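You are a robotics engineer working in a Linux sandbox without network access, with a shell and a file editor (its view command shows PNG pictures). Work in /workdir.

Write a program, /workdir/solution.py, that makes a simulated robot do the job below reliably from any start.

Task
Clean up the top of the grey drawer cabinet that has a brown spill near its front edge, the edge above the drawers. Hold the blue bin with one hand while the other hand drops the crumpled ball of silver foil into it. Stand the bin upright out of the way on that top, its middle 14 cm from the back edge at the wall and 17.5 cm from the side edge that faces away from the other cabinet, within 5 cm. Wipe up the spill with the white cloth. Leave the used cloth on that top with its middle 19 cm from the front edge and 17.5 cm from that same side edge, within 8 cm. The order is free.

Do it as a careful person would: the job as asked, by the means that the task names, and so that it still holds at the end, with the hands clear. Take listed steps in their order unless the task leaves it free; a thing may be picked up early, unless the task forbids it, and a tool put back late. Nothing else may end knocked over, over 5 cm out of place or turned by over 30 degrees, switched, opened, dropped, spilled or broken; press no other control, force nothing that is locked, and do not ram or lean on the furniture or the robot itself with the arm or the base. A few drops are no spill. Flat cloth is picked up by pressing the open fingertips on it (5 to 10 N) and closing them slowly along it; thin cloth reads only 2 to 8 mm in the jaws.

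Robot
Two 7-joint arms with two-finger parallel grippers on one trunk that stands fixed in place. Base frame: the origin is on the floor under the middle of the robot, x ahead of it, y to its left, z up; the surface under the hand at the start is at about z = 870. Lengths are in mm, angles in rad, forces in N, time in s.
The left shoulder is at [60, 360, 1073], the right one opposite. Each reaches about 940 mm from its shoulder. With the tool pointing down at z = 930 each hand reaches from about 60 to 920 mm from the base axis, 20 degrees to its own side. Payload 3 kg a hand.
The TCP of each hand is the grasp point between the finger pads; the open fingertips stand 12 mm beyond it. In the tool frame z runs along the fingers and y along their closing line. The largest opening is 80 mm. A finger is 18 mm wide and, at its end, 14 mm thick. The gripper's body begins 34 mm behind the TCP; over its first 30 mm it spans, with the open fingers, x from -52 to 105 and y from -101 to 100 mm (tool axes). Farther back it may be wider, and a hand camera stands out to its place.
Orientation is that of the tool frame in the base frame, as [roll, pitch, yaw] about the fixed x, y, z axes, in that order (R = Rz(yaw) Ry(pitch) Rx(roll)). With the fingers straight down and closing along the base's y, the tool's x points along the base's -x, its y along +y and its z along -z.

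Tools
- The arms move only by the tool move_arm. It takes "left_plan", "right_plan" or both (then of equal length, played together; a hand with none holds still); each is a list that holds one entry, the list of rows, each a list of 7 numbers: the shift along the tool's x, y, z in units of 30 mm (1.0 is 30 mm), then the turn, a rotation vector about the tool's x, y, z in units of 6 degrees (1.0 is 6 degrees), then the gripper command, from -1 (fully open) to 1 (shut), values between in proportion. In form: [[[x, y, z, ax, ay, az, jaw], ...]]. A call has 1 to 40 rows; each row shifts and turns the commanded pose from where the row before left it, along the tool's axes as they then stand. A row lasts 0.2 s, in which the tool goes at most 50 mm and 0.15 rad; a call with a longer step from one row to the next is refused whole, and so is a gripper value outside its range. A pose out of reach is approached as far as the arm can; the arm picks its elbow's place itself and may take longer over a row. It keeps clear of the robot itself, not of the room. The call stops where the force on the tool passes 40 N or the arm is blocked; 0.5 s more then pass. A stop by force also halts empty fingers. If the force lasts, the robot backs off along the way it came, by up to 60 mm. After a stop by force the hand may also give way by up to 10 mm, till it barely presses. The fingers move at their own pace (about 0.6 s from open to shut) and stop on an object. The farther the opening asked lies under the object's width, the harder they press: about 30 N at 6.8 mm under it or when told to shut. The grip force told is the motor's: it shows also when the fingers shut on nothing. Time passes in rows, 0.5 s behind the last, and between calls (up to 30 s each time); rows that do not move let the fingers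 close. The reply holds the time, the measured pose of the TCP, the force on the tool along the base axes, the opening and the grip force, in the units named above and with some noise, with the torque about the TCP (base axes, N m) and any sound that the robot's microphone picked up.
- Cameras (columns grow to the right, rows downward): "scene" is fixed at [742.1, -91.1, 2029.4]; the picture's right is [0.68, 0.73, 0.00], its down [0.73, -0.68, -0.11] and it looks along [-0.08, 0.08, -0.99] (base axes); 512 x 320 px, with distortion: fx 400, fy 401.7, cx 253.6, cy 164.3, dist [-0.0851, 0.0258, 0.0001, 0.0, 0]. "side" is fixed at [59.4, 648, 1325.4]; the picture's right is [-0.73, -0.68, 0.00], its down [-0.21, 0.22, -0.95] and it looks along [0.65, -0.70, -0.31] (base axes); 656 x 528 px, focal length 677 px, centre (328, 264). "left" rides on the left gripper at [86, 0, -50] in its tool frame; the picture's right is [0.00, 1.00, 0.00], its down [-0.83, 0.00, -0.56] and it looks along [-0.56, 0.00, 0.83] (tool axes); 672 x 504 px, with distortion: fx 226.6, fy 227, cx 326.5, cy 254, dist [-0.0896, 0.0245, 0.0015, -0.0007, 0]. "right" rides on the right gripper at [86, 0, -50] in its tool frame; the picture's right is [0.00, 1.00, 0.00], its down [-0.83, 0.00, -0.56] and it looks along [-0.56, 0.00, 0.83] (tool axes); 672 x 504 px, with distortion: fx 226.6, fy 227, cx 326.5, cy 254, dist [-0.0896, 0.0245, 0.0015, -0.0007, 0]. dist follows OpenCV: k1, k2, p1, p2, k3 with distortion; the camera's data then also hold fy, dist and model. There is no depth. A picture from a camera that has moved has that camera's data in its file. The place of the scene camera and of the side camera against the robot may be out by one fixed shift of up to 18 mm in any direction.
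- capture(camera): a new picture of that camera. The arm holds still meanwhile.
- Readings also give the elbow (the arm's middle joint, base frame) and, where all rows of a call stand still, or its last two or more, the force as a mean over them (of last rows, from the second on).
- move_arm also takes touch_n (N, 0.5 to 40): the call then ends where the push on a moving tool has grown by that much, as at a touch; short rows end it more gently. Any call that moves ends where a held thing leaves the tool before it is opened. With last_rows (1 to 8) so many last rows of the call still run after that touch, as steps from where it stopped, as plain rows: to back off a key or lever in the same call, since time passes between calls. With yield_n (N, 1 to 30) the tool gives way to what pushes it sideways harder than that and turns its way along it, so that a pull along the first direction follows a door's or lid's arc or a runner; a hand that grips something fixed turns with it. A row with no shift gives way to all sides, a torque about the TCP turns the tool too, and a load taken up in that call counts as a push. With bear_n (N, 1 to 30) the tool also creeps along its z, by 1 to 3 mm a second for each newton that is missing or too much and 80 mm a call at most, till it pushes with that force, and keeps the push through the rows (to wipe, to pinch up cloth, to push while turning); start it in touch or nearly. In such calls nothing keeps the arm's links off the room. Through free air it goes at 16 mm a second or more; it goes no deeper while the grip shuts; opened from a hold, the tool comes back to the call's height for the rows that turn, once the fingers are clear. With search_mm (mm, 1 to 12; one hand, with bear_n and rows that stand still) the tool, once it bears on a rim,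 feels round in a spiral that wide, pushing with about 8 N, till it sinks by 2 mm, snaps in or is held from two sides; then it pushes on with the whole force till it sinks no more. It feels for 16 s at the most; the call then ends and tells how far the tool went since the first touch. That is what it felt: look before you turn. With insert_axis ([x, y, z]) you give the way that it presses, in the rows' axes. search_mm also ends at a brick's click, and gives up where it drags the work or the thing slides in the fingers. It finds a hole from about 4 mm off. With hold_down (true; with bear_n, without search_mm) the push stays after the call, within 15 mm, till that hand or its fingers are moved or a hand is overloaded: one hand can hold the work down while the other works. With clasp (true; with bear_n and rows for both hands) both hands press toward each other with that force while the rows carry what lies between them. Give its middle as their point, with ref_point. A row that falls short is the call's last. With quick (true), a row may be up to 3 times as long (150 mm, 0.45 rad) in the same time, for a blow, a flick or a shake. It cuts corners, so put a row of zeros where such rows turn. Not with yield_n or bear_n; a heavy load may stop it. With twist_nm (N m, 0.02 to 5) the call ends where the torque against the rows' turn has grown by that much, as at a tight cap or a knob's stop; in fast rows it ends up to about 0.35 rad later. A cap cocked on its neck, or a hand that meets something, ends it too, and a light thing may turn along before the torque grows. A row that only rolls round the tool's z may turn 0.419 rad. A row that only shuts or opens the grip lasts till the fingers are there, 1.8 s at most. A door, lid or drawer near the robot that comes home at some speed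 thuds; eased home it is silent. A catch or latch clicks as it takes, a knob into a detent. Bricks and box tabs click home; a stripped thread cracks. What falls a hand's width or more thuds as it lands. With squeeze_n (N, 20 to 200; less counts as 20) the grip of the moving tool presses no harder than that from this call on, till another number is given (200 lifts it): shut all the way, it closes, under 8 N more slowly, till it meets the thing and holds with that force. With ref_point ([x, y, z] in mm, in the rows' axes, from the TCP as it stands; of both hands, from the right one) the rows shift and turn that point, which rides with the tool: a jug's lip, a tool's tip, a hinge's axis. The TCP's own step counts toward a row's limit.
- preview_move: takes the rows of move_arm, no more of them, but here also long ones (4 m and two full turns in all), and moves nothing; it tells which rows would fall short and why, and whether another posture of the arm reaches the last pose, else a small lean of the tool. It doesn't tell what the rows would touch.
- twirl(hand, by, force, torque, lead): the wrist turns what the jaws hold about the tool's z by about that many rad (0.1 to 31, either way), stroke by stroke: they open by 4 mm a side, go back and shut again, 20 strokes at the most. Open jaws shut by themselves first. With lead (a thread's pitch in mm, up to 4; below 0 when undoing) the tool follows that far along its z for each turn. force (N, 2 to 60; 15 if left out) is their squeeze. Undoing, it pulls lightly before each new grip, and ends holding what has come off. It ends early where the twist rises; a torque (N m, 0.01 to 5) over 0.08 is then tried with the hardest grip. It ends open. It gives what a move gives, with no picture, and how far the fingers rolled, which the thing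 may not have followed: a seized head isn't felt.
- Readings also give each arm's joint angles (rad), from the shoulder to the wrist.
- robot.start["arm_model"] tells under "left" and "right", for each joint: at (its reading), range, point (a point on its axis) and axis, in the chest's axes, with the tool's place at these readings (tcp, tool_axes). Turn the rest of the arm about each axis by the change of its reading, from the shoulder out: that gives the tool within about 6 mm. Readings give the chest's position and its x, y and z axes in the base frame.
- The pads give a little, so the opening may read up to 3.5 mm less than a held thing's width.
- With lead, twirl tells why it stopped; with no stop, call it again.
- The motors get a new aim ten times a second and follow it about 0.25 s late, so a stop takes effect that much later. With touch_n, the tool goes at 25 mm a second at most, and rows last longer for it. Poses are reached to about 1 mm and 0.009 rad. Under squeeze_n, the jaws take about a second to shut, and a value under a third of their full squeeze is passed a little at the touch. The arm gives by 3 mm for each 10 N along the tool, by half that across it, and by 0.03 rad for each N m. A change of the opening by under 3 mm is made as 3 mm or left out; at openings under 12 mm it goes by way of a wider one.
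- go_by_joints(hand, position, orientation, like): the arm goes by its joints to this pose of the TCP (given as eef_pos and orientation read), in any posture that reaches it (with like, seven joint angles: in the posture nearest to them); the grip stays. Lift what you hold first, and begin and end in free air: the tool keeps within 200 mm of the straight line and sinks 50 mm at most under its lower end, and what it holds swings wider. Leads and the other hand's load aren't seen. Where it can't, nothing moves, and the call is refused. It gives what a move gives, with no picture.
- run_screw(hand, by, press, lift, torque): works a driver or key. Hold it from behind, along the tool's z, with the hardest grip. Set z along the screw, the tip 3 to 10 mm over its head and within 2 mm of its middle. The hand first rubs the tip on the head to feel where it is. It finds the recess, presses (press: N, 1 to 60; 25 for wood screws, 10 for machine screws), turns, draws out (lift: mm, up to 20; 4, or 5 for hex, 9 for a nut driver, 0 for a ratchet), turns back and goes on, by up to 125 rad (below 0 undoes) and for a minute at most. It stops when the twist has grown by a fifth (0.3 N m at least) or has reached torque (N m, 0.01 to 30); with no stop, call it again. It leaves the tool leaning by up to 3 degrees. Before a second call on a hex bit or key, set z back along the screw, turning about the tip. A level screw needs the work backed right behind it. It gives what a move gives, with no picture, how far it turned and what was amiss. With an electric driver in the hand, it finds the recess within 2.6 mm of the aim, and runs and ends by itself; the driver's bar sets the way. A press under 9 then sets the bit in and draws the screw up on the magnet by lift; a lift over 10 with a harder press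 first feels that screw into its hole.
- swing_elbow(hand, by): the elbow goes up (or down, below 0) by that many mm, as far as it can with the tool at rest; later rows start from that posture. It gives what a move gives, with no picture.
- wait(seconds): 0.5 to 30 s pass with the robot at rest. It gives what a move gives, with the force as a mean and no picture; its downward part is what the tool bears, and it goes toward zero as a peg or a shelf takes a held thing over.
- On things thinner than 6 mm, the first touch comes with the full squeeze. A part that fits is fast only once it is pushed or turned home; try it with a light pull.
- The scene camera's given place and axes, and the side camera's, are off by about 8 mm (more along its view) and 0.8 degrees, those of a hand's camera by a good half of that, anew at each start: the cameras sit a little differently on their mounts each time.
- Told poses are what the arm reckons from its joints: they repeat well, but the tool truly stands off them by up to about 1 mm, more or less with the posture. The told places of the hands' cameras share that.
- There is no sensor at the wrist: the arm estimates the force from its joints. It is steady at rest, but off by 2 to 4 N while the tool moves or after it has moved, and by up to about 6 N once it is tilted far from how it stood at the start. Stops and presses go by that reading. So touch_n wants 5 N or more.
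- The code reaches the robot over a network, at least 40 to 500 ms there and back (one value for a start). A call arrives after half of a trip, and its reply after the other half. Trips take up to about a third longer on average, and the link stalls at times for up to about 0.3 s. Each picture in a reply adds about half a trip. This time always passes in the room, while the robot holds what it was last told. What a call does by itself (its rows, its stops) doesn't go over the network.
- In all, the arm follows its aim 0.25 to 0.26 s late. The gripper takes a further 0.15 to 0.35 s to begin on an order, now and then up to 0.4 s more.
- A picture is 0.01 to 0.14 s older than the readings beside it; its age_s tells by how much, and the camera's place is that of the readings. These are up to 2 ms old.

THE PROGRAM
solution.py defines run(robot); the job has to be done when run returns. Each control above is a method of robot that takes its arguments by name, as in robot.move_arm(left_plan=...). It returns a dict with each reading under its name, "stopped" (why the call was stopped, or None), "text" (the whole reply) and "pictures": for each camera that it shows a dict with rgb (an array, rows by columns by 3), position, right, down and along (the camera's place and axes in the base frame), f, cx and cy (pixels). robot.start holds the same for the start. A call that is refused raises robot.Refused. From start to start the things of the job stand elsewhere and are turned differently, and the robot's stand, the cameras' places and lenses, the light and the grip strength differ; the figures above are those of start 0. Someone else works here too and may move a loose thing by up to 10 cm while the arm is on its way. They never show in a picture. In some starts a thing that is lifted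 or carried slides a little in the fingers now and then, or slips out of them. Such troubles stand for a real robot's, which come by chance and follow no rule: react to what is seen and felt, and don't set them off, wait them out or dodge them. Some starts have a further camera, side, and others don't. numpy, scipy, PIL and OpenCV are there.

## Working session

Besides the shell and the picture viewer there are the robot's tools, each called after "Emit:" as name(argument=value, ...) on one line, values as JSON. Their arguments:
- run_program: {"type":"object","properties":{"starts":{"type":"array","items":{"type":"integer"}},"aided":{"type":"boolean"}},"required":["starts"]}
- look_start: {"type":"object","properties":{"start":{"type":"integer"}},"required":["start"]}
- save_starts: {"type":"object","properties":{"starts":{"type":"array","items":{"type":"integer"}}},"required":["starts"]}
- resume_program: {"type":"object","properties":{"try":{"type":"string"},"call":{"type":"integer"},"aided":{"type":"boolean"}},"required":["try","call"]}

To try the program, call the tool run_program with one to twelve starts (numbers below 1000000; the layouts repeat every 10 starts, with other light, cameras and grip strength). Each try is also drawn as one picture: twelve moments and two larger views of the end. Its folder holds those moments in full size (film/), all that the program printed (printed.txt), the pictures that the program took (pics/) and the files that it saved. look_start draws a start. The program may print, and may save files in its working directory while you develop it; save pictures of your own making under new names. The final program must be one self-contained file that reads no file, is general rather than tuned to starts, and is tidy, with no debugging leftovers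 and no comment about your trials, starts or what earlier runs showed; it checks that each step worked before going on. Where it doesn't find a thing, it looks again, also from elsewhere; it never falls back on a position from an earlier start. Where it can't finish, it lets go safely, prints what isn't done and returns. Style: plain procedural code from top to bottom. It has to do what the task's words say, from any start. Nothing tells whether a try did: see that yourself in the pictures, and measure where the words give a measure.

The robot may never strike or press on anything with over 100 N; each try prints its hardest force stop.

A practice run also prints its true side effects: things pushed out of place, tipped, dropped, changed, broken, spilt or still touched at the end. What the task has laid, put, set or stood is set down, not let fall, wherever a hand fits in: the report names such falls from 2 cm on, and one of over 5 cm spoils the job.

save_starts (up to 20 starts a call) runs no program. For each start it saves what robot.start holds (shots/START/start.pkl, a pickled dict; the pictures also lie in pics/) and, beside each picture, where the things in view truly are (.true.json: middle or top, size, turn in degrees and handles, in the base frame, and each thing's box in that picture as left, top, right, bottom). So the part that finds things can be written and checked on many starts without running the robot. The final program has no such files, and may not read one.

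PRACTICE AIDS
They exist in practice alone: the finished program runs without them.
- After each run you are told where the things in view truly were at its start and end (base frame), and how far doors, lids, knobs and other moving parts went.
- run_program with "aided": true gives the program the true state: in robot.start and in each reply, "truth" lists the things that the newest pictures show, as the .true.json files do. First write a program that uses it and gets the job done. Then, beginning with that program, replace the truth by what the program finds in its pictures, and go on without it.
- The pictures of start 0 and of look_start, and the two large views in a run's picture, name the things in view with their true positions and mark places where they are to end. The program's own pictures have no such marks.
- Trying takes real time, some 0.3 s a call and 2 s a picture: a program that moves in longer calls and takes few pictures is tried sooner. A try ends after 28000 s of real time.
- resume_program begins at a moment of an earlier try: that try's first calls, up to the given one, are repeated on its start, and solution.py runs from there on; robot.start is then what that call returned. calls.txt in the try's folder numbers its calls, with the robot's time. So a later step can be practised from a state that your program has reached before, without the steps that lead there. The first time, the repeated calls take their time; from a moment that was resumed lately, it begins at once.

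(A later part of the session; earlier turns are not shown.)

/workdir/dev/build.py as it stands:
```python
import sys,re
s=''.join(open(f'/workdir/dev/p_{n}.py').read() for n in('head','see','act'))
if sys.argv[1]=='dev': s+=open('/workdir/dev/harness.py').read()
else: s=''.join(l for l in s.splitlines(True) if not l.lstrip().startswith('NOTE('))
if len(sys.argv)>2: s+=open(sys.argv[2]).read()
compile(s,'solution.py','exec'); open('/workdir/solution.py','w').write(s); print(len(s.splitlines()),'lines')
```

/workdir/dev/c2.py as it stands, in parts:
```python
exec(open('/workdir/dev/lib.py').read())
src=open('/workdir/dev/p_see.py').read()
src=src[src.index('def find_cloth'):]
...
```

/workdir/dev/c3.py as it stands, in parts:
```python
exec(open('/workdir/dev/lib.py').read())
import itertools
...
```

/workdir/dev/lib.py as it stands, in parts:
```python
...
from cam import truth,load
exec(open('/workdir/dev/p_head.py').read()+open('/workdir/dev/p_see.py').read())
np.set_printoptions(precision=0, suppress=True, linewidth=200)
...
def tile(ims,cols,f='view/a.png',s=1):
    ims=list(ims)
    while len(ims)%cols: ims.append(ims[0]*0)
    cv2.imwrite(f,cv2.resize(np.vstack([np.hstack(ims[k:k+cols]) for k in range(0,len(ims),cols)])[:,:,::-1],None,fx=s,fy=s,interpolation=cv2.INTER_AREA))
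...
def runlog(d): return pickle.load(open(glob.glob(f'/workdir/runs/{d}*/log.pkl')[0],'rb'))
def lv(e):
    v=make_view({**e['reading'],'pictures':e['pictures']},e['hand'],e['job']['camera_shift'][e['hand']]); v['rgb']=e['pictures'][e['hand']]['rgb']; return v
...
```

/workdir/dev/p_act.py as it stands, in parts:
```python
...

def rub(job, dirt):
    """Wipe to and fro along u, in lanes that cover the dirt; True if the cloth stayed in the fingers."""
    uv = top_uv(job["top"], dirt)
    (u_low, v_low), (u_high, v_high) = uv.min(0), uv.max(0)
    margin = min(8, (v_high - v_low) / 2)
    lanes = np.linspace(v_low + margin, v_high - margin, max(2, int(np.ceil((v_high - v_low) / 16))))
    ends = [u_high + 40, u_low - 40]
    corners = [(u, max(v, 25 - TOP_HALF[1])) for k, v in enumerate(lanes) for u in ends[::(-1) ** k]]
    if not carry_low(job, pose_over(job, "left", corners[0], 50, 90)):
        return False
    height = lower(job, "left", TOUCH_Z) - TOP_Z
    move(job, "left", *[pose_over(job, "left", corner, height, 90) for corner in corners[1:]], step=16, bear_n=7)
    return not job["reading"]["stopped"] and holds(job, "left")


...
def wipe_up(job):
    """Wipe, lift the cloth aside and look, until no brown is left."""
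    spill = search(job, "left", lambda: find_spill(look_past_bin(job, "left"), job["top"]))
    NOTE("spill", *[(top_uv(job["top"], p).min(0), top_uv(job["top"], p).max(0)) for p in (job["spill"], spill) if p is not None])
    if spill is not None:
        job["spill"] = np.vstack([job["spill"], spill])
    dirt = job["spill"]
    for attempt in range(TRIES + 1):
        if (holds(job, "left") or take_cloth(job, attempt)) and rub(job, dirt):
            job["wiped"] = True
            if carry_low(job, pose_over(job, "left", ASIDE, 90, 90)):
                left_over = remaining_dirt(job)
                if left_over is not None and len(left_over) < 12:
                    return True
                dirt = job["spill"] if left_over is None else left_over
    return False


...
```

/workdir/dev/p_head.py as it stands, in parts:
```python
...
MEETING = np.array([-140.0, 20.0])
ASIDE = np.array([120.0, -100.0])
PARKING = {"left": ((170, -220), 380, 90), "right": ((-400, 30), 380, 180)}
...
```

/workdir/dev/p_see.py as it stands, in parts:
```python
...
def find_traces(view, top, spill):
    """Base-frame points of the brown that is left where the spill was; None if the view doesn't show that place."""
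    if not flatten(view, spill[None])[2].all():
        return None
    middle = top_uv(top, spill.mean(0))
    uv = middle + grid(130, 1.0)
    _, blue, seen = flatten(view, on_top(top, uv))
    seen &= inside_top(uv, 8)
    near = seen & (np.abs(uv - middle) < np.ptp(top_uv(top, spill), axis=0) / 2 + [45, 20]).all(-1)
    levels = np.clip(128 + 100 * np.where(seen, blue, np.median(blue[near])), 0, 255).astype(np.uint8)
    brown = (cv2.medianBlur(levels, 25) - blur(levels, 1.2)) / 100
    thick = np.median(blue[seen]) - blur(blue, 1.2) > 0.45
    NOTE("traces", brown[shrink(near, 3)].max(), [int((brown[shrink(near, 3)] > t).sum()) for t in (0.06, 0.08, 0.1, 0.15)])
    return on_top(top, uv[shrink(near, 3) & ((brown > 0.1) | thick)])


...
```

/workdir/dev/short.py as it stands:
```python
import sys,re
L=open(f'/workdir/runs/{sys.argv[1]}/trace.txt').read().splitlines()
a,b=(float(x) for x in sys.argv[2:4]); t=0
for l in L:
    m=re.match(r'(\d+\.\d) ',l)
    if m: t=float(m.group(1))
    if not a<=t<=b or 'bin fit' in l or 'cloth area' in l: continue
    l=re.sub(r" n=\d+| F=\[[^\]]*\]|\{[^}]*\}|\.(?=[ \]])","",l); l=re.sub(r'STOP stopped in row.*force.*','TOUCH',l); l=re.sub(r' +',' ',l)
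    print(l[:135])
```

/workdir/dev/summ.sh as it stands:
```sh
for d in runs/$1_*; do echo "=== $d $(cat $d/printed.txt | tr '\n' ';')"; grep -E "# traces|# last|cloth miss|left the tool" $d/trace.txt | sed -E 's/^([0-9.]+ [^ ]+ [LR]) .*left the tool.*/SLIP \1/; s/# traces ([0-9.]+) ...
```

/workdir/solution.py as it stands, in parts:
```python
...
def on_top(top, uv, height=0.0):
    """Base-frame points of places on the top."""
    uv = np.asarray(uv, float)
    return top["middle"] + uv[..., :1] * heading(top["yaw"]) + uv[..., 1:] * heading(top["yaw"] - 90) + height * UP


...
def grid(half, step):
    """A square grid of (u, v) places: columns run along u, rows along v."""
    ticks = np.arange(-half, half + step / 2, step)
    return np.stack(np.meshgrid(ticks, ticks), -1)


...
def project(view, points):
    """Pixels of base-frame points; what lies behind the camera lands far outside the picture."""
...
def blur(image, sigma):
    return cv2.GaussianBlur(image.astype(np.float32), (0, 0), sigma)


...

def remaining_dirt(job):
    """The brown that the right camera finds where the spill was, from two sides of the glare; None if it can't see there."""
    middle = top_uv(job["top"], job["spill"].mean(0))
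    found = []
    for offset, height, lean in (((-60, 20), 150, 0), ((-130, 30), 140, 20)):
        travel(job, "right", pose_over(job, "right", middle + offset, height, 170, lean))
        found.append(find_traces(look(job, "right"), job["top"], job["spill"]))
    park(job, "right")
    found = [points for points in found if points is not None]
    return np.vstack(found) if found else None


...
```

```bash
cd /workdir; cp dev/final_v1.py solution.py; cat > dev/w1.py <<'EOF'
exec(open('/workdir/dev/lib.py').read())
rows=[]
for d in sys.argv[1:]:
    L=[e for e in runlog(d) if ('_peek' in e['who'] or 'remaining' in e['who'])]; ims=[]
    for e in L[:4]:
        v=lv(e); T=e['job']['top']; uv=np.array([-90,-190.])+grid(160,1.0)[40:250]
        px=project(v,on_top(T,uv)).astype(np.float32); im=cv2.remap(v['rgb'],px[...,0],px[...,1],cv2.INTER_LINEAR).astype(np.float32)
        en=np.clip(128+8*(blur(im,1.0)-blur(im,14)),0,255).astype(np.uint8); cv2.putText(en,d+' t=%.0f'%e['reading']['time'],(4,200),0,.45,(255,0,0),1); ims.append(en)
    while len(ims)<4: ims.append(ims[0]*0)
    rows+=ims
tile(rows,4)
EOF
python3 dev/w1.py 014_start63 014_start65 014_start70 014_start72 014_start74 014_start77; grep -hE "waited|# traces" runs/014_*/trace.txt | cut -c1-20 | tr '\n' ' '
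```

```text
    # traces 0.04 [0 waited     # traces 0.02 [0     # traces 0.02 [0     # traces 0.02 [0     # traces 0.06 [0     # traces 0.02 [0     # traces 0.02 [0     # traces 0.04 [0 waited     # traces 0.02 [0     # traces 0.02 [0     # traces 0.02 [0     # traces 0.03 [0     # traces 0.01 [0     # traces 0.02 [0     # traces 0.04 [0     # traces 0.02 [0     # traces 0.03 [0     # traces 0.03 [0     # traces 0.02 [0     # traces 0.02 [0 
```

View /workdir/view/a.png

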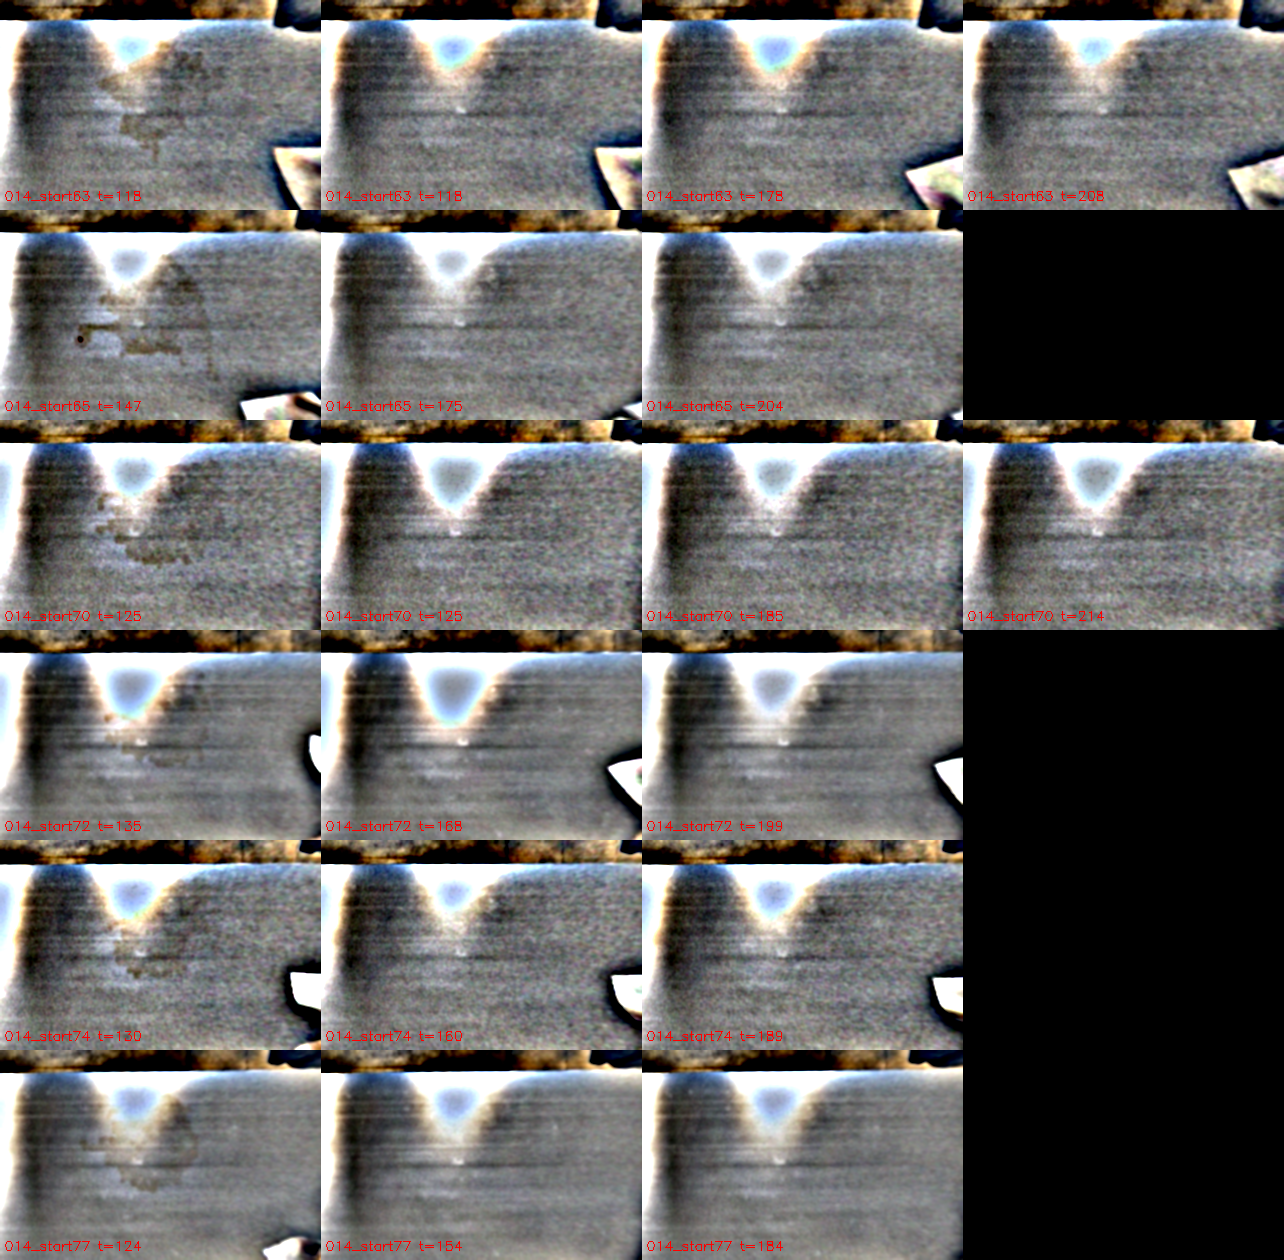

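```bash
cd /workdir; python3 - <<'EOF'
def sub(p,pairs):
    s=open(p).read()
    for a,b in pairs:
        assert s.count(a)==1,(a,s.count(a)); s=s.replace(a,b)
    open(p,'w').write(s)
sub('dev/p_head.py',[("ASIDE = np.array([120.0, -100.0])","ASIDE = np.array([200.0, -180.0])")])
sub('dev/p_see.py',[("/ 2 + [45, 20]).all(-1)","/ 2 + [75, 30]).all(-1)")])
sub('dev/p_act.py',[
('''def rub(job, dirt):
    """Wipe to and fro along u, in lanes that cover the dirt; True if the cloth stayed in the fingers."""''',
'''def rub(job, dirt, overrun):
    """Wipe to and fro along u, in lanes that cover the dirt and run on past it; True if the cloth stayed in the fingers."""'''),
("ends = [u_high + 40, u_low - 40]","ends = [u_high + overrun, u_low - overrun]"),
('''    """Wipe, lift the cloth aside and look, until no brown is left."""''',
 '''    """Wipe twice, the second time with longer strokes, then lift the cloth aside and look, until no brown is left."""'''),
("and rub(job, dirt):","and rub(job, dirt, 40) and rub(job, dirt, 55):"),
])
EOF
python3 dev/build.py dev
```

```text
977 lines
```

Emit:
run_program(starts=[80,81,82,83,84,85,86,87,88,89], aided=true)

```text
start 80: the program ran to its end; ended at 191 s after 74 calls; force stops 0; side effects: none; picture: runs/015_start80/film.png
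truly, at the start (base frame, mm): parts bin middle [661.0, -19.0, 932.0], turned -138.0 degrees; foil wad middle [503.0, -68.0, 883.0], turned 17.0 degrees; tool cabinet worktop top [748.0, 44.0, 870.0], turned -135.0 degrees; white lint-free cloth middle [823.0, 156.0, 871.0], its own corners [[648.0, 145.0, 873.0], [825.0, -15.0, 871.0], [989.0, 163.0, 871.0], [811.0, 324.0, 871.0]], 100% lying open
truly, at the end (base frame, mm): parts bin middle [766.0, -148.0, 933.0], turned 135.0 degrees; foil wad middle [818.0, -110.0, 887.0], turned -45.0 degrees; tool cabinet worktop top [748.0, 44.0, 870.0], turned -135.0 degrees; white lint-free cloth middle [591.0, 7.0, 878.0], its own corners [[512.0, 99.0, 871.0], [600.0, -35.0, 870.0], [691.0, -62.0, 873.0], [555.0, 101.0, 871.0]], 30% lying open; ball driver middle [962.0, 471.0, 881.0], turned 35.0 degrees
truly, parts that move: top tool cabinet drawer slides from 0 (shut) to 445 (open) mm: 0 at the start, 0 to 0 on the way, 0 at the end; second tool cabinet drawer slides from 0 (shut) to 445 (open) mm: 0 at the start, 0 to 0 on the way, 0 at the end; third tool cabinet drawer slides from 0 (shut) to 445 (open) mm: 0 at the start, 0 to 0 on the way, 0 at the end

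start 81: the program ran to its end; ended at 180 s after 75 calls; force stops 0; side effects: none; picture: runs/015_start81/film.png
truly, at the start (base frame, mm): parts bin middle [610.0, -140.0, 932.0], turned 111.0 degrees; foil wad middle [377.0, -46.0, 883.0], turned -120.0 degrees; tool cabinet worktop top [748.0, -27.0, 870.0], turned -135.0 degrees; white lint-free cloth middle [823.0, 85.0, 871.0], its own corners [[648.0, 75.0, 873.0], [825.0, -85.0, 871.0], [989.0, 93.0, 871.0], [811.0, 253.0, 871.0]], 100% lying open
truly, at the end (base frame, mm): parts bin middle [761.0, -220.0, 932.0], turned 136.0 degrees; foil wad middle [755.0, -262.0, 888.0], turned -45.0 degrees; tool cabinet worktop top [748.0, -27.0, 870.0], turned -135.0 degrees; white lint-free cloth middle [595.0, -45.0, 879.0], its own corners [[500.0, 23.0, 872.0], [606.0, -46.0, 870.0], [691.0, -18.0, 871.0], [565.0, 31.0, 871.0]], 29% lying open
truly, parts that move: top tool cabinet drawer slides from 0 (shut) to 445 (open) mm: 0 at the start, 0 to 0 on the way, 0 at the end; second tool cabinet drawer slides from 0 (shut) to 445 (open) mm: 0 at the start, 0 to 0 on the way, 0 at the end; third tool cabinet drawer slides from 0 (shut) to 445 (open) mm: 0 at the start, 0 to 0 on the way, 0 at the end

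start 82: the program ran to its end; ended at 185 s after 88 calls; force stops 0; side effects: none; picture: runs/015_start82/film.png
truly, at the start (base frame, mm): parts bin middle [665.0, -71.0, 932.0], turned -45.0 degrees; foil wad middle [471.0, -47.0, 883.0], turned -140.0 degrees; tool cabinet worktop top [783.0, 8.0, 870.0], turned -135.0 degrees; white lint-free cloth middle [858.0, 120.0, 871.0], its own corners [[684.0, 110.0, 873.0], [860.0, -50.0, 871.0], [1024.0, 128.0, 871.0], [847.0, 288.0, 871.0]], 100% lying open
truly, at the end (base frame, mm): parts bin middle [804.0, -186.0, 933.0], turned -45.0 degrees; foil wad middle [754.0, -262.0, 888.0], turned -151.0 degrees; tool cabinet worktop top [783.0, 8.0, 870.0], turned -135.0 degrees; white lint-free cloth middle [624.0, -24.0, 880.0], its own corners [[610.0, 56.0, 870.0], [630.0, -11.0, 870.0], [712.0, -54.0, 871.0], [637.0, 57.0, 871.0]], 26% lying open
truly, parts that move: top tool cabinet drawer slides from 0 (shut) to 445 (open) mm: 0 at the start, 0 to 0 on the way, 0 at the end; second tool cabinet drawer slides from 0 (shut) to 445 (open) mm: 0 at the start, 0 to 0 on the way, 0 at the end

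start 83: the program ran to its end; ended at 161 s after 75 calls; force stops 0; side effects: none; picture: runs/015_start83/film.png
truly, at the start (base frame, mm): parts bin middle [629.0, 36.0, 932.0], turned -45.0 degrees; foil wad middle [584.0, 294.0, 883.0], turned 36.0 degrees; tool cabinet worktop top [748.0, 115.0, 870.0], turned -135.0 degrees; white lint-free cloth middle [823.0, 227.0, 871.0], its own corners [[648.0, 216.0, 873.0], [825.0, 56.0, 871.0], [989.0, 234.0, 871.0], [811.0, 395.0, 871.0]], 100% lying open
truly, at the end (base frame, mm): parts bin middle [770.0, -79.0, 933.0], turned -45.0 degrees; foil wad middle [733.0, -130.0, 888.0], turned 140.0 degrees; tool cabinet worktop top [748.0, 115.0, 870.0], turned -135.0 degrees; white lint-free cloth middle [594.0, 89.0, 878.0], its own corners [[492.0, 152.0, 871.0], [651.0, 70.0, 871.0], [700.0, 99.0, 871.0], [547.0, 177.0, 871.0]], 32% lying open; ball driver middle [962.0, 542.0, 881.0], turned 35.0 degrees
truly, parts that move: top tool cabinet drawer slides from 0 (shut) to 445 (open) mm: 0 at the start, 0 to 0 on the way, 0 at the end; second tool cabinet drawer slides from 0 (shut) to 445 (open) mm: 0 at the start, 0 to 0 on the way, 0 at the end; third tool cabinet drawer slides from 0 (shut) to 445 (open) mm: 0 at the start, 0 to 0 on the way, 0 at the end

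start 84: the program ran to its end; ended at 179 s after 74 calls; force stops 0; side effects: none; picture: runs/015_start84/film.png
truly, at the start (base frame, mm): parts bin middle [584.0, -30.0, 932.0], turned 145.0 degrees; foil wad middle [439.0, 32.0, 883.0], turned -4.0 degrees; tool cabinet worktop top [713.0, 79.0, 870.0], turned -135.0 degrees; white lint-free cloth middle [787.0, 191.0, 871.0], its own corners [[613.0, 181.0, 873.0], [790.0, 21.0, 871.0], [953.0, 199.0, 871.0], [776.0, 359.0, 871.0]], 100% lying open
truly, at the end (base frame, mm): parts bin middle [727.0, -116.0, 933.0], turned 135.0 degrees; foil wad middle [754.0, -135.0, 888.0], turned 118.0 degrees; tool cabinet worktop top [713.0, 79.0, 870.0], turned -135.0 degrees; white lint-free cloth middle [554.0, 57.0, 879.0], its own corners [[479.0, 122.0, 873.0], [575.0, 30.0, 870.0], [641.0, 51.0, 871.0], [520.0, 153.0, 871.0]], 25% lying open; ball driver middle [926.0, 507.0, 881.0], turned 35.0 degrees
truly, parts that move: top tool cabinet drawer slides from 0 (shut) to 445 (open) mm: 0 at the start, 0 to 0 on the way, 0 at the end; second tool cabinet drawer slides from 0 (shut) to 445 (open) mm: 0 at the start, 0 to 0 on the way, 0 at the end; third tool cabinet drawer slides from 0 (shut) to 445 (open) mm: 0 at the start, 0 to 0 on the way, 0 at the end

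start 85: the program ran to its end; ended at 199 s after 91 calls; force stops 0; side effects: none; picture: runs/015_start85/film.png
truly, at the start (base frame, mm): parts bin middle [678.0, -69.0, 932.0], turned 140.0 degrees; foil wad middle [570.0, 34.0, 883.0], turned 133.0 degrees; tool cabinet worktop top [819.0, 44.0, 870.0], turned -135.0 degrees; white lint-free cloth middle [893.0, 156.0, 871.0], its own corners [[719.0, 145.0, 873.0], [896.0, -15.0, 871.0], [1059.0, 163.0, 871.0], [882.0, 324.0, 871.0]], 100% lying open
truly, at the end (base frame, mm): parts bin middle [831.0, -150.0, 933.0], turned 135.0 degrees; foil wad middle [813.0, -207.0, 887.0], turned 138.0 degrees; tool cabinet worktop top [819.0, 44.0, 870.0], turned -135.0 degrees; white lint-free cloth middle [676.0, 21.0, 878.0], its own corners [[604.0, 85.0, 872.0], [712.0, -1.0, 871.0], [733.0, 95.0, 871.0], [627.0, 72.0, 871.0]], 27% lying open
truly, parts that move: top tool cabinet drawer slides from 0 (shut) to 445 (open) mm: 0 at the start, 0 to 0 on the way, 0 at the end; second tool cabinet drawer slides from 0 (shut) to 445 (open) mm: 0 at the start, 0 to 0 on the way, 0 at the end; third tool cabinet drawer slides from 0 (shut) to 445 (open) mm: 0 at the start, 0 to 0 on the way, 0 at the end

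start 86: the program ran to its end; ended at 174 s after 75 calls; force stops 0; side effects: none; picture: runs/015_start86/film.png
truly, at the start (base frame, mm): parts bin middle [632.0, -48.0, 932.0], turned -27.0 degrees; foil wad middle [475.0, 131.0, 883.0], turned 59.0 degrees; tool cabinet worktop top [783.0, 79.0, 870.0], turned -135.0 degrees; white lint-free cloth middle [858.0, 191.0, 871.0], its own corners [[684.0, 181.0, 873.0], [860.0, 21.0, 871.0], [1024.0, 199.0, 871.0], [847.0, 359.0, 871.0]], 100% lying open
truly, at the end (base frame, mm): parts bin middle [802.0, -113.0, 932.0], turned -45.0 degrees; foil wad middle [710.0, -154.0, 888.0], turned -27.0 degrees; tool cabinet worktop top [783.0, 79.0, 870.0], turned -135.0 degrees; white lint-free cloth middle [619.0, 36.0, 880.0], its own corners [[577.0, 124.0, 870.0], [624.0, 68.0, 871.0], [740.0, -27.0, 873.0], [604.0, 114.0, 872.0]], 31% lying open
truly, parts that move: top tool cabinet drawer slides from 0 (shut) to 445 (open) mm: 0 at the start, 0 to 0 on the way, 0 at the end; second tool cabinet drawer slides from 0 (shut) to 445 (open) mm: 0 at the start, 0 to 0 on the way, 0 at the end; third tool cabinet drawer slides from 0 (shut) to 445 (open) mm: 0 at the start, 0 to 0 on the way, 0 at the end

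start 87: the program ran to its end; ended at 192 s after 75 calls; force stops 0; side effects: none; picture: runs/015_start87/film.png
truly, at the start (base frame, mm): parts bin middle [646.0, -52.0, 932.0], turned 125.0 degrees; foil wad middle [469.0, 39.0, 883.0], turned -171.0 degrees; tool cabinet worktop top [819.0, 44.0, 870.0], turned -135.0 degrees; white lint-free cloth middle [893.0, 156.0, 871.0], its own corners [[719.0, 146.0, 873.0], [896.0, -14.0, 871.0], [1059.0, 164.0, 871.0], [882.0, 324.0, 871.0]], 100% lying open
truly, at the end (base frame, mm): parts bin middle [834.0, -152.0, 933.0], turned 134.0 degrees; foil wad middle [798.0, -249.0, 889.0], turned 151.0 degrees; tool cabinet worktop top [819.0, 44.0, 870.0], turned -135.0 degrees; white lint-free cloth middle [670.0, 7.0, 876.0], its own corners [[559.0, 52.0, 871.0], [767.0, 37.0, 871.0], [758.0, 20.0, 873.0], [620.0, 99.0, 871.0]], 41% lying open
truly, parts that move: top tool cabinet drawer slides from 0 (shut) to 445 (open) mm: 0 at the start, 0 to 0 on the way, 0 at the end; second tool cabinet drawer slides from 0 (shut) to 445 (open) mm: 0 at the start, 0 to 0 on the way, 0 at the end; third tool cabinet drawer slides from 0 (shut) to 445 (open) mm: 0 at the start, 0 to 0 on the way, 0 at the end

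start 88: the program ran to its end; ended at 193 s after 90 calls; force stops 0; side effects: none; picture: runs/015_start88/film.png
truly, at the start (base frame, mm): parts bin middle [606.0, -53.0, 932.0], turned -133.0 degrees; foil wad middle [382.0, 45.0, 883.0], turned -108.0 degrees; tool cabinet worktop top [748.0, 44.0, 870.0], turned -135.0 degrees; white lint-free cloth middle [823.0, 156.0, 871.0], its own corners [[648.0, 146.0, 873.0], [825.0, -14.0, 871.0], [989.0, 164.0, 871.0], [811.0, 324.0, 871.0]], 100% lying open
truly, at the end (base frame, mm): parts bin middle [766.0, -148.0, 933.0], turned 135.0 degrees; foil wad middle [798.0, -183.0, 887.0], turned 102.0 degrees; tool cabinet worktop top [748.0, 44.0, 870.0], turned -135.0 degrees; white lint-free cloth middle [595.0, 21.0, 879.0], its own corners [[565.0, 93.0, 871.0], [663.0, 51.0, 872.0], [696.0, 25.0, 872.0], [537.0, 106.0, 871.0]], 26% lying open; ball driver middle [962.0, 472.0, 881.0], turned 35.0 degrees
truly, parts that move: top tool cabinet drawer slides from 0 (shut) to 445 (open) mm: 0 at the start, 0 to 0 on the way, 0 at the end; second tool cabinet drawer slides from 0 (shut) to 445 (open) mm: 0 at the start, 0 to 0 on the way, 0 at the end; third tool cabinet drawer slides from 0 (shut) to 445 (open) mm: 0 at the start, 0 to 0 on the way, 0 at the end

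start 89: the program ran to its end; ended at 167 s after 74 calls; force stops 0; side effects: none; picture: runs/015_start89/film.png
truly, at the start (base frame, mm): parts bin middle [629.0, -35.0, 932.0], turned -45.0 degrees; foil wad middle [470.0, 48.0, 883.0], turned -67.0 degrees; tool cabinet worktop top [748.0, 44.0, 870.0], turned -135.0 degrees; white lint-free cloth middle [823.0, 156.0, 871.0], its own corners [[648.0, 146.0, 873.0], [825.0, -14.0, 871.0], [989.0, 164.0, 871.0], [811.0, 324.0, 871.0]], 100% lying open
truly, at the end (base frame, mm): parts bin middle [768.0, -146.0, 932.0], turned -45.0 degrees; foil wad middle [804.0, -174.0, 888.0], turned -38.0 degrees; tool cabinet worktop top [748.0, 44.0, 870.0], turned -135.0 degrees; white lint-free cloth middle [594.0, 21.0, 881.0], its own corners [[583.0, 86.0, 870.0], [606.0, 31.0, 870.0], [668.0, -1.0, 897.0], [525.0, 88.0, 871.0]], 21% lying open; ball driver middle [962.0, 472.0, 881.0], turned 35.0 degrees
truly, parts that move: top tool cabinet drawer slides from 0 (shut) to 445 (open) mm: 0 at the start, 0 to 0 on the way, 0 at the end; second tool cabinet drawer slides from 0 (shut) to 445 (open) mm: 0 at the start, 0 to 0 on the way, 0 at the end; third tool cabinet drawer slides from 0 (shut) to 445 (open) mm: 0 at the start, 0 to 0 on the way, 0 at the end
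```

```bash
cd /workdir; python3 dev/build.py final; bash dev/summ.sh 015; python3 dev/short.py 015_start88 20 100 | grep -vE "set_jaw|>lower|park>" | sed -n 8,45p
```

```text
931 lines
=== runs/015_start80 
tr 0.03|tr 0.01|# cloth miss [-9. 22.]|# last [-2. -1.] [-6. 18.]|
=== runs/015_start81 
tr 0.02|tr 0.02|# cloth miss [18.  7.]|# last [ 1. -4.] [18. 10.]|
=== runs/015_start82 
SLIP 17.9 stand_bin>bring_bin R|tr 0.02|tr 0.02|# cloth miss [-6. 10.]|# last [3. 0.] [-4. 14.]|
=== runs/015_start83 
tr 0.03|tr 0.03|# cloth miss [-1. -1.]|# last [2. 1.] [-0.  3.]|
=== runs/015_start84 
tr 0.02|tr 0.02|# cloth miss [ 6. -3.]|# last [-1. -0.] [ 8. -1.]|
=== runs/015_start85 
SLIP 16.5 stand_bin>bring_bin R|SLIP 27.8 stand_bin>bring_bin R|tr 0.02|tr 0.02|# cloth miss [27. 24.]|# last [-1. -2.] [27. 22.]|
=== runs/015_start86 
tr 0.03|tr 0.02|# cloth miss [-14.  37.]|# last [-2.  4.] [-21.  41.]|
=== runs/015_start87 
tr 0.03|tr 0.02|# cloth miss [-1. 15.]|# last [7. 4.] [-4. 16.]|
=== runs/015_start88 
SLIP 56.8 drop_foil>bring_bin R|SLIP 69.1 drop_foil>bring_bin R|tr 0.03|tr 0.04|# cloth miss [11.  3.]|# last [4. 2.] [5. 8.]|
=== runs/015_start89 
tr 0.02|tr 0.02|# cloth miss [ 3. -1.]|# last [ 7. -0.] [11.  1.]|
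 look3 take_foil>spot_foil>look_past_bin left bin=[-124 150]932/135.0/0 wad=[-257 -258]883/-108.0/15 cloth=[133 -25]871//
 # foil 0.94 0.01
36.4 take_foil L uv=[-258 -261] z=922 [135 0 0] w=80.0/80.0 
38.8 take_foil L uv=[-258 -261] z=886 [135 -0 -0] w=80.0/80.0 
45.4 drop_foil>carry_low L uv=[ 8 -157] z=900 [96 0 0] w=44.5/80.0 
48.1 take_bin>hover_over_bin>travel R uv=[-125 100] z=1045 [225 0 0] w=44.5/80.0 
 look4 bring_bin>take_bin>hover_over_bin right bin=[-124 150]932/135.0/0 wad=[ 8 -155]897/-148.0/15 cloth=[133 -25]871//
49.4 drop_foil>bring_bin>take_bin R uv=[-125 76] z=1019 [224 -0 0] w=44.5/80.0 
51.9 drop_foil>bring_bin>take_bin R uv=[-124 76] z=977 [225 0 -0] w=44.5/80.0 
56.8 drop_foil>bring_bin R uv=[-180 -4] z=1017 [262 0 -1] w=44.5/0.0 STOP stopped in row 12 (right hand): the held thing left the tool;
59.6 take_bin>hover_over_bin>travel R uv=[-166 16] z=1047 [262 -0 0] w=44.5/80.0 
 look5 bring_bin>take_bin>hover_over_bin right bin=[-133 81]933/162.0/0 wad=[ 8 -154]897/-148.0/15 cloth=[133 -25]871//
61.1 take_bin>hover_over_bin>travel R uv=[-156 37] z=1048 [252 0 -0] w=44.5/80.0 
 look6 bring_bin>take_bin>hover_over_bin right bin=[-133 81]933/162.0/0 wad=[ 8 -154]897/-148.0/15 cloth=[133 -25]871//
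62.4 drop_foil>bring_bin>take_bin R uv=[-170 15] z=1016 [252 -0 -0] w=44.5/80.0 
64.7 drop_foil>bring_bin>take_bin R uv=[-169 16] z=977 [252 -0 0] w=44.5/80.0 
69.1 drop_foil>bring_bin R uv=[-196 -27] z=1018 [275 1 -0] w=44.5/0.0 STOP stopped in row 9 (right hand): the held thing left the tool;
71.9 take_bin>hover_over_bin>travel R uv=[-177 -11] z=1047 [275 0 -0] w=44.5/79.8 
 look7 bring_bin>take_bin>hover_over_bin right bin=[-140 26]933/-177.0/0 wad=[ 7 -155]897/-148.0/15 cloth=[133 -25]871//
73.2 drop_foil>bring_bin>take_bin R uv=[-196 -22] z=1017 [272 -0 0] w=44.5/79.8 
75.8 drop_foil>bring_bin>take_bin R uv=[-196 -23] z=976 [272 0 0] w=44.5/79.8 
79.4 drop_foil>bring_bin R uv=[-197 -27] z=1017 [275 1 -0] w=44.5/3.0 
81.7 drop_foil L uv=[ -17 -118] z=1070 [95 -2 25] w=44.5/3.0 
 look8 drop_foil left bin=[-140 16]969/-175.0/2 wad=[ -18 -115]1068/-146.0/30 cloth=[133 -25]871//
 # held bin off [-2 9 1]
84.1 drop_foil L uv=[-91 -33] z=1054 [95 -3 25] w=44.5/3.0 
86.8 drop_foil L uv=[ -17 -119] z=1071 [95 -2 25] w=68.4/3.0 
93.5 stand_bin>bring_bin R uv=[-125 77] z=1016 [225 -0 -0] w=80.0/3.0 
99.9 stand_bin>set_bin_down R uv=[-125 77] z=1023 [225 0 -0] w=80.0/80.0 
```

Emit:
run_program(starts=[2040,3151,4262,5373,6484,7595,8606,9717,10828,11939,12045,13158])

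```text
start 2040: the program ran to its end; ended at 185 s after 84 calls; force stops 0; side effects: none; picture: runs/016_start2040/film.png
truly, at the start (base frame, mm): parts bin middle [661.0, -19.0, 932.0], turned -138.0 degrees; foil wad middle [503.0, -68.0, 883.0], turned 17.0 degrees; tool cabinet worktop top [748.0, 44.0, 870.0], turned -135.0 degrees; white lint-free cloth middle [823.0, 156.0, 871.0], its own corners [[648.0, 146.0, 873.0], [825.0, -14.0, 871.0], [989.0, 164.0, 871.0], [811.0, 324.0, 871.0]], 100% lying open
truly, at the end (base frame, mm): parts bin middle [766.0, -147.0, 933.0], turned 135.0 degrees; foil wad middle [848.0, -109.0, 887.0], turned -24.0 degrees; tool cabinet worktop top [748.0, 44.0, 870.0], turned -135.0 degrees; white lint-free cloth middle [596.0, 29.0, 879.0], its own corners [[537.0, 113.0, 871.0], [595.0, 32.0, 870.0], [689.0, 58.0, 874.0], [570.0, 119.0, 871.0]], 30% lying open; ball driver middle [962.0, 472.0, 881.0], turned 35.0 degrees
truly, parts that move: top tool cabinet drawer slides from 0 (shut) to 445 (open) mm: 0 at the start, 0 to 0 on the way, 0 at the end; second tool cabinet drawer slides from 0 (shut) to 445 (open) mm: 0 at the start, 0 to 0 on the way, 0 at the end; third tool cabinet drawer slides from 0 (shut) to 445 (open) mm: 0 at the start, 0 to 0 on the way, 0 at the end

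start 3151: the program ran to its end; ended at 178 s after 83 calls; force stops 0; side effects: none; picture: runs/016_start3151/film.png
truly, at the start (base frame, mm): parts bin middle [610.0, -140.0, 932.0], turned 111.0 degrees; foil wad middle [377.0, -46.0, 883.0], turned -120.0 degrees; tool cabinet worktop top [748.0, -27.0, 870.0], turned -135.0 degrees; white lint-free cloth middle [823.0, 85.0, 871.0], its own corners [[648.0, 75.0, 873.0], [825.0, -85.0, 871.0], [989.0, 93.0, 871.0], [811.0, 253.0, 871.0]], 100% lying open
truly, at the end (base frame, mm): parts bin middle [761.0, -219.0, 933.0], turned 135.0 degrees; foil wad middle [795.0, -244.0, 887.0], turned -75.0 degrees; tool cabinet worktop top [748.0, -27.0, 870.0], turned -135.0 degrees; white lint-free cloth middle [583.0, -55.0, 879.0], its own corners [[508.0, 15.0, 874.0], [588.0, -35.0, 871.0], [675.0, -36.0, 871.0], [544.0, 34.0, 871.0]], 31% lying open; ball driver middle [962.0, 401.0, 881.0], turned 35.0 degrees
truly, parts that move: top tool cabinet drawer slides from 0 (shut) to 445 (open) mm: 0 at the start, 0 to 0 on the way, 0 at the end; second tool cabinet drawer slides from 0 (shut) to 445 (open) mm: 0 at the start, 0 to 0 on the way, 0 at the end; third tool cabinet drawer slides from 0 (shut) to 445 (open) mm: 0 at the start, 0 to 0 on the way, 0 at the end

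start 4262: the program ran to its end; ended at 156 s after 74 calls; force stops 0; side effects: none; picture: runs/016_start4262/film.png
truly, at the start (base frame, mm): parts bin middle [665.0, -70.0, 932.0], turned -45.0 degrees; foil wad middle [471.0, -47.0, 883.0], turned -140.0 degrees; tool cabinet worktop top [783.0, 9.0, 870.0], turned -135.0 degrees; white lint-free cloth middle [858.0, 121.0, 871.0], its own corners [[683.0, 110.0, 873.0], [860.0, -50.0, 871.0], [1024.0, 128.0, 871.0], [847.0, 289.0, 871.0]], 100% lying open
truly, at the end (base frame, mm): parts bin middle [800.0, -182.0, 932.0], turned -45.0 degrees; foil wad middle [785.0, -261.0, 887.0], turned 5.0 degrees; tool cabinet worktop top [783.0, 9.0, 870.0], turned -135.0 degrees; white lint-free cloth middle [628.0, -20.0, 878.0], its own corners [[582.0, 63.0, 871.0], [645.0, -39.0, 870.0], [722.0, 12.0, 872.0], [572.0, 50.0, 872.0]], 31% lying open
truly, parts that move: top tool cabinet drawer slides from 0 (shut) to 445 (open) mm: 0 at the start, 0 to 0 on the way, 0 at the end; second tool cabinet drawer slides from 0 (shut) to 445 (open) mm: 0 at the start, 0 to 0 on the way, 0 at the end; third tool cabinet drawer slides from 0 (shut) to 445 (open) mm: 0 at the start, 0 to 0 on the way, 0 at the end

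start 5373: the program ran to its end; ended at 184 s after 74 calls; force stops 0; side effects: none; picture: runs/016_start5373/film.png
truly, at the start (base frame, mm): parts bin middle [629.0, 36.0, 932.0], turned -45.0 degrees; foil wad middle [584.0, 294.0, 883.0], turned 36.0 degrees; tool cabinet worktop top [748.0, 115.0, 870.0], turned -135.0 degrees; white lint-free cloth middle [823.0, 227.0, 871.0], its own corners [[648.0, 216.0, 873.0], [825.0, 56.0, 871.0], [989.0, 234.0, 871.0], [811.0, 395.0, 871.0]], 100% lying open
truly, at the end (base frame, mm): parts bin middle [765.0, -72.0, 933.0], turned -45.0 degrees; foil wad middle [708.0, -64.0, 887.0], turned 135.0 degrees; tool cabinet worktop top [748.0, 115.0, 870.0], turned -135.0 degrees; white lint-free cloth middle [593.0, 100.0, 880.0], its own corners [[571.0, 179.0, 870.0], [613.0, 115.0, 870.0], [667.0, 66.0, 873.0], [583.0, 167.0, 885.0]], 21% lying open; ball driver middle [962.0, 542.0, 881.0], turned 35.0 degrees
truly, parts that move: top tool cabinet drawer slides from 0 (shut) to 445 (open) mm: 0 at the start, 0 to 0 on the way, 0 at the end; second tool cabinet drawer slides from 0 (shut) to 445 (open) mm: 0 at the start, 0 to 0 on the way, 0 at the end; third tool cabinet drawer slides from 0 (shut) to 445 (open) mm: 0 at the start, 0 to 0 on the way, 0 at the end

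start 6484: the program ran to its end; ended at 173 s after 75 calls; force stops 0; side effects: none; picture: runs/016_start6484/film.png
truly, at the start (base frame, mm): parts bin middle [584.0, -29.0, 932.0], turned 145.0 degrees; foil wad middle [438.0, 32.0, 883.0], turned -4.0 degrees; tool cabinet worktop top [713.0, 79.0, 870.0], turned -135.0 degrees; white lint-free cloth middle [787.0, 192.0, 871.0], its own corners [[613.0, 181.0, 873.0], [790.0, 21.0, 871.0], [953.0, 199.0, 871.0], [776.0, 359.0, 871.0]], 100% lying open
truly, at the end (base frame, mm): parts bin middle [731.0, -113.0, 933.0], turned 136.0 degrees; foil wad middle [782.0, -97.0, 887.0], turned -126.0 degrees; tool cabinet worktop top [713.0, 79.0, 870.0], turned -135.0 degrees; white lint-free cloth middle [548.0, 41.0, 878.0], its own corners [[481.0, 125.0, 871.0], [593.0, 18.0, 870.0], [670.0, 8.0, 871.0], [492.0, 135.0, 871.0]], 34% lying open; ball driver middle [926.0, 507.0, 881.0], turned 35.0 degrees
truly, parts that move: top tool cabinet drawer slides from 0 (shut) to 445 (open) mm: 0 at the start, 0 to 0 on the way, 0 at the end; second tool cabinet drawer slides from 0 (shut) to 445 (open) mm: 0 at the start, 0 to 0 on the way, 0 at the end

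start 7595: the program ran to its end; ended at 175 s after 81 calls; force stops 0; side effects: none; picture: runs/016_start7595/film.png
truly, at the start (base frame, mm): parts bin middle [678.0, -69.0, 932.0], turned 140.0 degrees; foil wad middle [570.0, 34.0, 883.0], turned 133.0 degrees; tool cabinet worktop top [819.0, 44.0, 870.0], turned -135.0 degrees; white lint-free cloth middle [893.0, 156.0, 871.0], its own corners [[719.0, 145.0, 873.0], [896.0, -15.0, 871.0], [1059.0, 163.0, 871.0], [882.0, 324.0, 871.0]], 100% lying open
truly, at the end (base frame, mm): parts bin middle [828.0, -152.0, 932.0], turned 134.0 degrees; foil wad middle [822.0, -201.0, 887.0], turned 42.0 degrees; tool cabinet worktop top [819.0, 44.0, 870.0], turned -135.0 degrees; white lint-free cloth middle [669.0, 18.0, 880.0], its own corners [[598.0, 109.0, 874.0], [665.0, 44.0, 870.0], [761.0, -37.0, 883.0], [625.0, 79.0, 871.0]], 29% lying open
truly, parts that move: top tool cabinet drawer slides from 0 (shut) to 445 (open) mm: 0 at the start, 0 to 0 on the way, 0 at the end; second tool cabinet drawer slides from 0 (shut) to 445 (open) mm: 0 at the start, 0 to 0 on the way, 0 at the end

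start 8606: the program ran to its end; ended at 159 s after 74 calls; force stops 0; side effects: none; picture: runs/016_start8606/film.png
truly, at the start (base frame, mm): parts bin middle [632.0, -48.0, 932.0], turned -27.0 degrees; foil wad middle [475.0, 131.0, 883.0], turned 59.0 degrees; tool cabinet worktop top [783.0, 80.0, 870.0], turned -135.0 degrees; white lint-free cloth middle [858.0, 192.0, 871.0], its own corners [[683.0, 181.0, 873.0], [860.0, 21.0, 871.0], [1024.0, 199.0, 871.0], [847.0, 359.0, 871.0]], 100% lying open
truly, at the end (base frame, mm): parts bin middle [806.0, -111.0, 933.0], turned -44.0 degrees; foil wad middle [708.0, -139.0, 887.0], turned -129.0 degrees; tool cabinet worktop top [783.0, 80.0, 870.0], turned -135.0 degrees; white lint-free cloth middle [631.0, 51.0, 879.0], its own corners [[576.0, 137.0, 870.0], [642.0, 24.0, 871.0], [689.0, 83.0, 871.0], [674.0, 115.0, 871.0]], 25% lying open
truly, parts that move: top tool cabinet drawer slides from 0 (shut) to 445 (open) mm: 0 at the start, 0 to 0 on the way, 0 at the end; second tool cabinet drawer slides from 0 (shut) to 445 (open) mm: 0 at the start, 0 to 0 on the way, 0 at the end; third tool cabinet drawer slides from 0 (shut) to 445 (open) mm: 0 at the start, 0 to 0 on the way, 0 at the end

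start 9717: the program ran to its end; ended at 174 s after 75 calls; force stops 0; side effects: none; picture: runs/016_start9717/film.png
truly, at the start (base frame, mm): parts bin middle [646.0, -52.0, 932.0], turned 125.0 degrees; foil wad middle [469.0, 39.0, 883.0], turned -171.0 degrees; tool cabinet worktop top [819.0, 44.0, 870.0], turned -135.0 degrees; white lint-free cloth middle [893.0, 156.0, 871.0], its own corners [[719.0, 146.0, 873.0], [896.0, -14.0, 871.0], [1059.0, 164.0, 871.0], [882.0, 324.0, 871.0]], 100% lying open
truly, at the end (base frame, mm): parts bin middle [837.0, -152.0, 933.0], turned 135.0 degrees; foil wad middle [804.0, -253.0, 892.0], turned 161.0 degrees; tool cabinet worktop top [819.0, 44.0, 870.0], turned -135.0 degrees; white lint-free cloth middle [676.0, 18.0, 879.0], its own corners [[599.0, 76.0, 871.0], [659.0, 5.0, 870.0], [776.0, -32.0, 873.0], [670.0, 94.0, 871.0]], 26% lying open
truly, parts that move: top tool cabinet drawer slides from 0 (shut) to 445 (open) mm: 0 at the start, 0 to 0 on the way, 0 at the end; second tool cabinet drawer slides from 0 (shut) to 445 (open) mm: 0 at the start, 0 to 0 on the way, 0 at the end; third tool cabinet drawer slides from 0 (shut) to 445 (open) mm: 0 at the start, 0 to 0 on the way, 0 at the end

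start 10828: the program ran to its end; ended at 217 s after 92 calls; force stops 0; side effects: none; picture: runs/016_start10828/film.png
truly, at the start (base frame, mm): parts bin middle [606.0, -53.0, 932.0], turned -133.0 degrees; foil wad middle [382.0, 45.0, 883.0], turned -108.0 degrees; tool cabinet worktop top [748.0, 44.0, 870.0], turned -135.0 degrees; white lint-free cloth middle [823.0, 156.0, 871.0], its own corners [[648.0, 145.0, 873.0], [825.0, -15.0, 871.0], [989.0, 163.0, 871.0], [811.0, 324.0, 871.0]], 100% lying open
truly, at the end (base frame, mm): parts bin middle [766.0, -146.0, 933.0], turned 136.0 degrees; foil wad middle [789.0, -198.0, 889.0], turned -142.0 degrees; tool cabinet worktop top [748.0, 44.0, 870.0], turned -135.0 degrees; white lint-free cloth middle [580.0, 11.0, 878.0], its own corners [[493.0, 82.0, 871.0], [604.0, -19.0, 870.0], [684.0, 19.0, 871.0], [545.0, 112.0, 871.0]], 32% lying open; ball driver middle [962.0, 471.0, 881.0], turned 35.0 degrees
truly, parts that move: top tool cabinet drawer slides from 0 (shut) to 445 (open) mm: 0 at the start, 0 to 0 on the way, 0 at the end; second tool cabinet drawer slides from 0 (shut) to 445 (open) mm: 0 at the start, 0 to 0 on the way, 0 at the end; third tool cabinet drawer slides from 0 (shut) to 445 (open) mm: 0 at the start, 0 to 0 on the way, 0 at the end

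start 11939: the program ran to its end; ended at 162 s after 75 calls; force stops 0; side effects: none; picture: runs/016_start11939/film.png
truly, at the start (base frame, mm): parts bin middle [629.0, -35.0, 932.0], turned -45.0 degrees; foil wad middle [470.0, 48.0, 883.0], turned -67.0 degrees; tool cabinet worktop top [748.0, 44.0, 870.0], turned -135.0 degrees; white lint-free cloth middle [823.0, 156.0, 871.0], its own corners [[648.0, 146.0, 873.0], [825.0, -14.0, 871.0], [989.0, 164.0, 871.0], [811.0, 324.0, 871.0]], 100% lying open
truly, at the end (base frame, mm): parts bin middle [770.0, -151.0, 933.0], turned -45.0 degrees; foil wad middle [786.0, -179.0, 888.0], turned -161.0 degrees; tool cabinet worktop top [748.0, 44.0, 870.0], turned -135.0 degrees; white lint-free cloth middle [590.0, 6.0, 879.0], its own corners [[527.0, 106.0, 871.0], [623.0, -6.0, 874.0], [673.0, -36.0, 871.0], [543.0, 104.0, 871.0]], 31% lying open; ball driver middle [962.0, 472.0, 881.0], turned 35.0 degrees
truly, parts that move: top tool cabinet drawer slides from 0 (shut) to 445 (open) mm: 0 at the start, 0 to 0 on the way, 0 at the end; second tool cabinet drawer slides from 0 (shut) to 445 (open) mm: 0 at the start, 0 to 0 on the way, 0 at the end; third tool cabinet drawer slides from 0 (shut) to 445 (open) mm: 0 at the start, 0 to 0 on the way, 0 at the end

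start 12045: the program ran to its end; ended at 176 s after 75 calls; force stops 0; side effects: none; picture: runs/016_start12045/film.png
truly, at the start (base frame, mm): parts bin middle [678.0, -69.0, 932.0], turned 140.0 degrees; foil wad middle [570.0, 34.0, 883.0], turned 133.0 degrees; tool cabinet worktop top [819.0, 44.0, 870.0], turned -135.0 degrees; white lint-free cloth middle [893.0, 156.0, 871.0], its own corners [[719.0, 145.0, 873.0], [896.0, -15.0, 871.0], [1059.0, 163.0, 871.0], [882.0, 324.0, 871.0]], 100% lying open
truly, at the end (base frame, mm): parts bin middle [835.0, -152.0, 932.0], turned 135.0 degrees; foil wad middle [802.0, -245.0, 887.0], turned -180.0 degrees; tool cabinet worktop top [819.0, 44.0, 870.0], turned -135.0 degrees; white lint-free cloth middle [676.0, 12.0, 880.0], its own corners [[578.0, 66.0, 871.0], [707.0, 22.0, 870.0], [784.0, 37.0, 878.0], [602.0, 87.0, 871.0]], 31% lying open
truly, parts that move: top tool cabinet drawer slides from 0 (shut) to 445 (open) mm: 0 at the start, 0 to 0 on the way, 0 at the end; second tool cabinet drawer slides from 0 (shut) to 445 (open) mm: 0 at the start, 0 to 0 on the way, 0 at the end; third tool cabinet drawer slides from 0 (shut) to 445 (open) mm: 0 at the start, 0 to 0 on the way, 0 at the end

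start 13158: the program ran to its end; ended at 192 s after 83 calls; force stops 0; side effects: none; picture: runs/016_start13158/film.png
truly, at the start (base frame, mm): parts bin middle [606.0, -53.0, 932.0], turned -133.0 degrees; foil wad middle [382.0, 45.0, 883.0], turned -108.0 degrees; tool cabinet worktop top [748.0, 44.0, 870.0], turned -135.0 degrees; white lint-free cloth middle [823.0, 156.0, 871.0], its own corners [[648.0, 145.0, 873.0], [825.0, -15.0, 871.0], [989.0, 163.0, 871.0], [811.0, 324.0, 871.0]], 100% lying open
truly, at the end (base frame, mm): parts bin middle [760.0, -152.0, 932.0], turned 135.0 degrees; foil wad middle [775.0, -195.0, 888.0], turned 103.0 degrees; tool cabinet worktop top [748.0, 44.0, 870.0], turned -135.0 degrees; white lint-free cloth middle [575.0, 3.0, 879.0], its own corners [[602.0, 72.0, 870.0], [643.0, -47.0, 871.0], [663.0, 13.0, 871.0], [528.0, 97.0, 871.0]], 27% lying open; ball driver middle [962.0, 471.0, 881.0], turned 35.0 degrees
truly, parts that move: top tool cabinet drawer slides from 0 (shut) to 445 (open) mm: 0 at the start, 0 to 0 on the way, 0 at the end; second tool cabinet drawer slides from 0 (shut) to 445 (open) mm: 0 at the start, 0 to 0 on the way, 0 at the end; third tool cabinet drawer slides from 0 (shut) to 445 (open) mm: 0 at the start, 0 to 0 on the way, 0 at the end
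```

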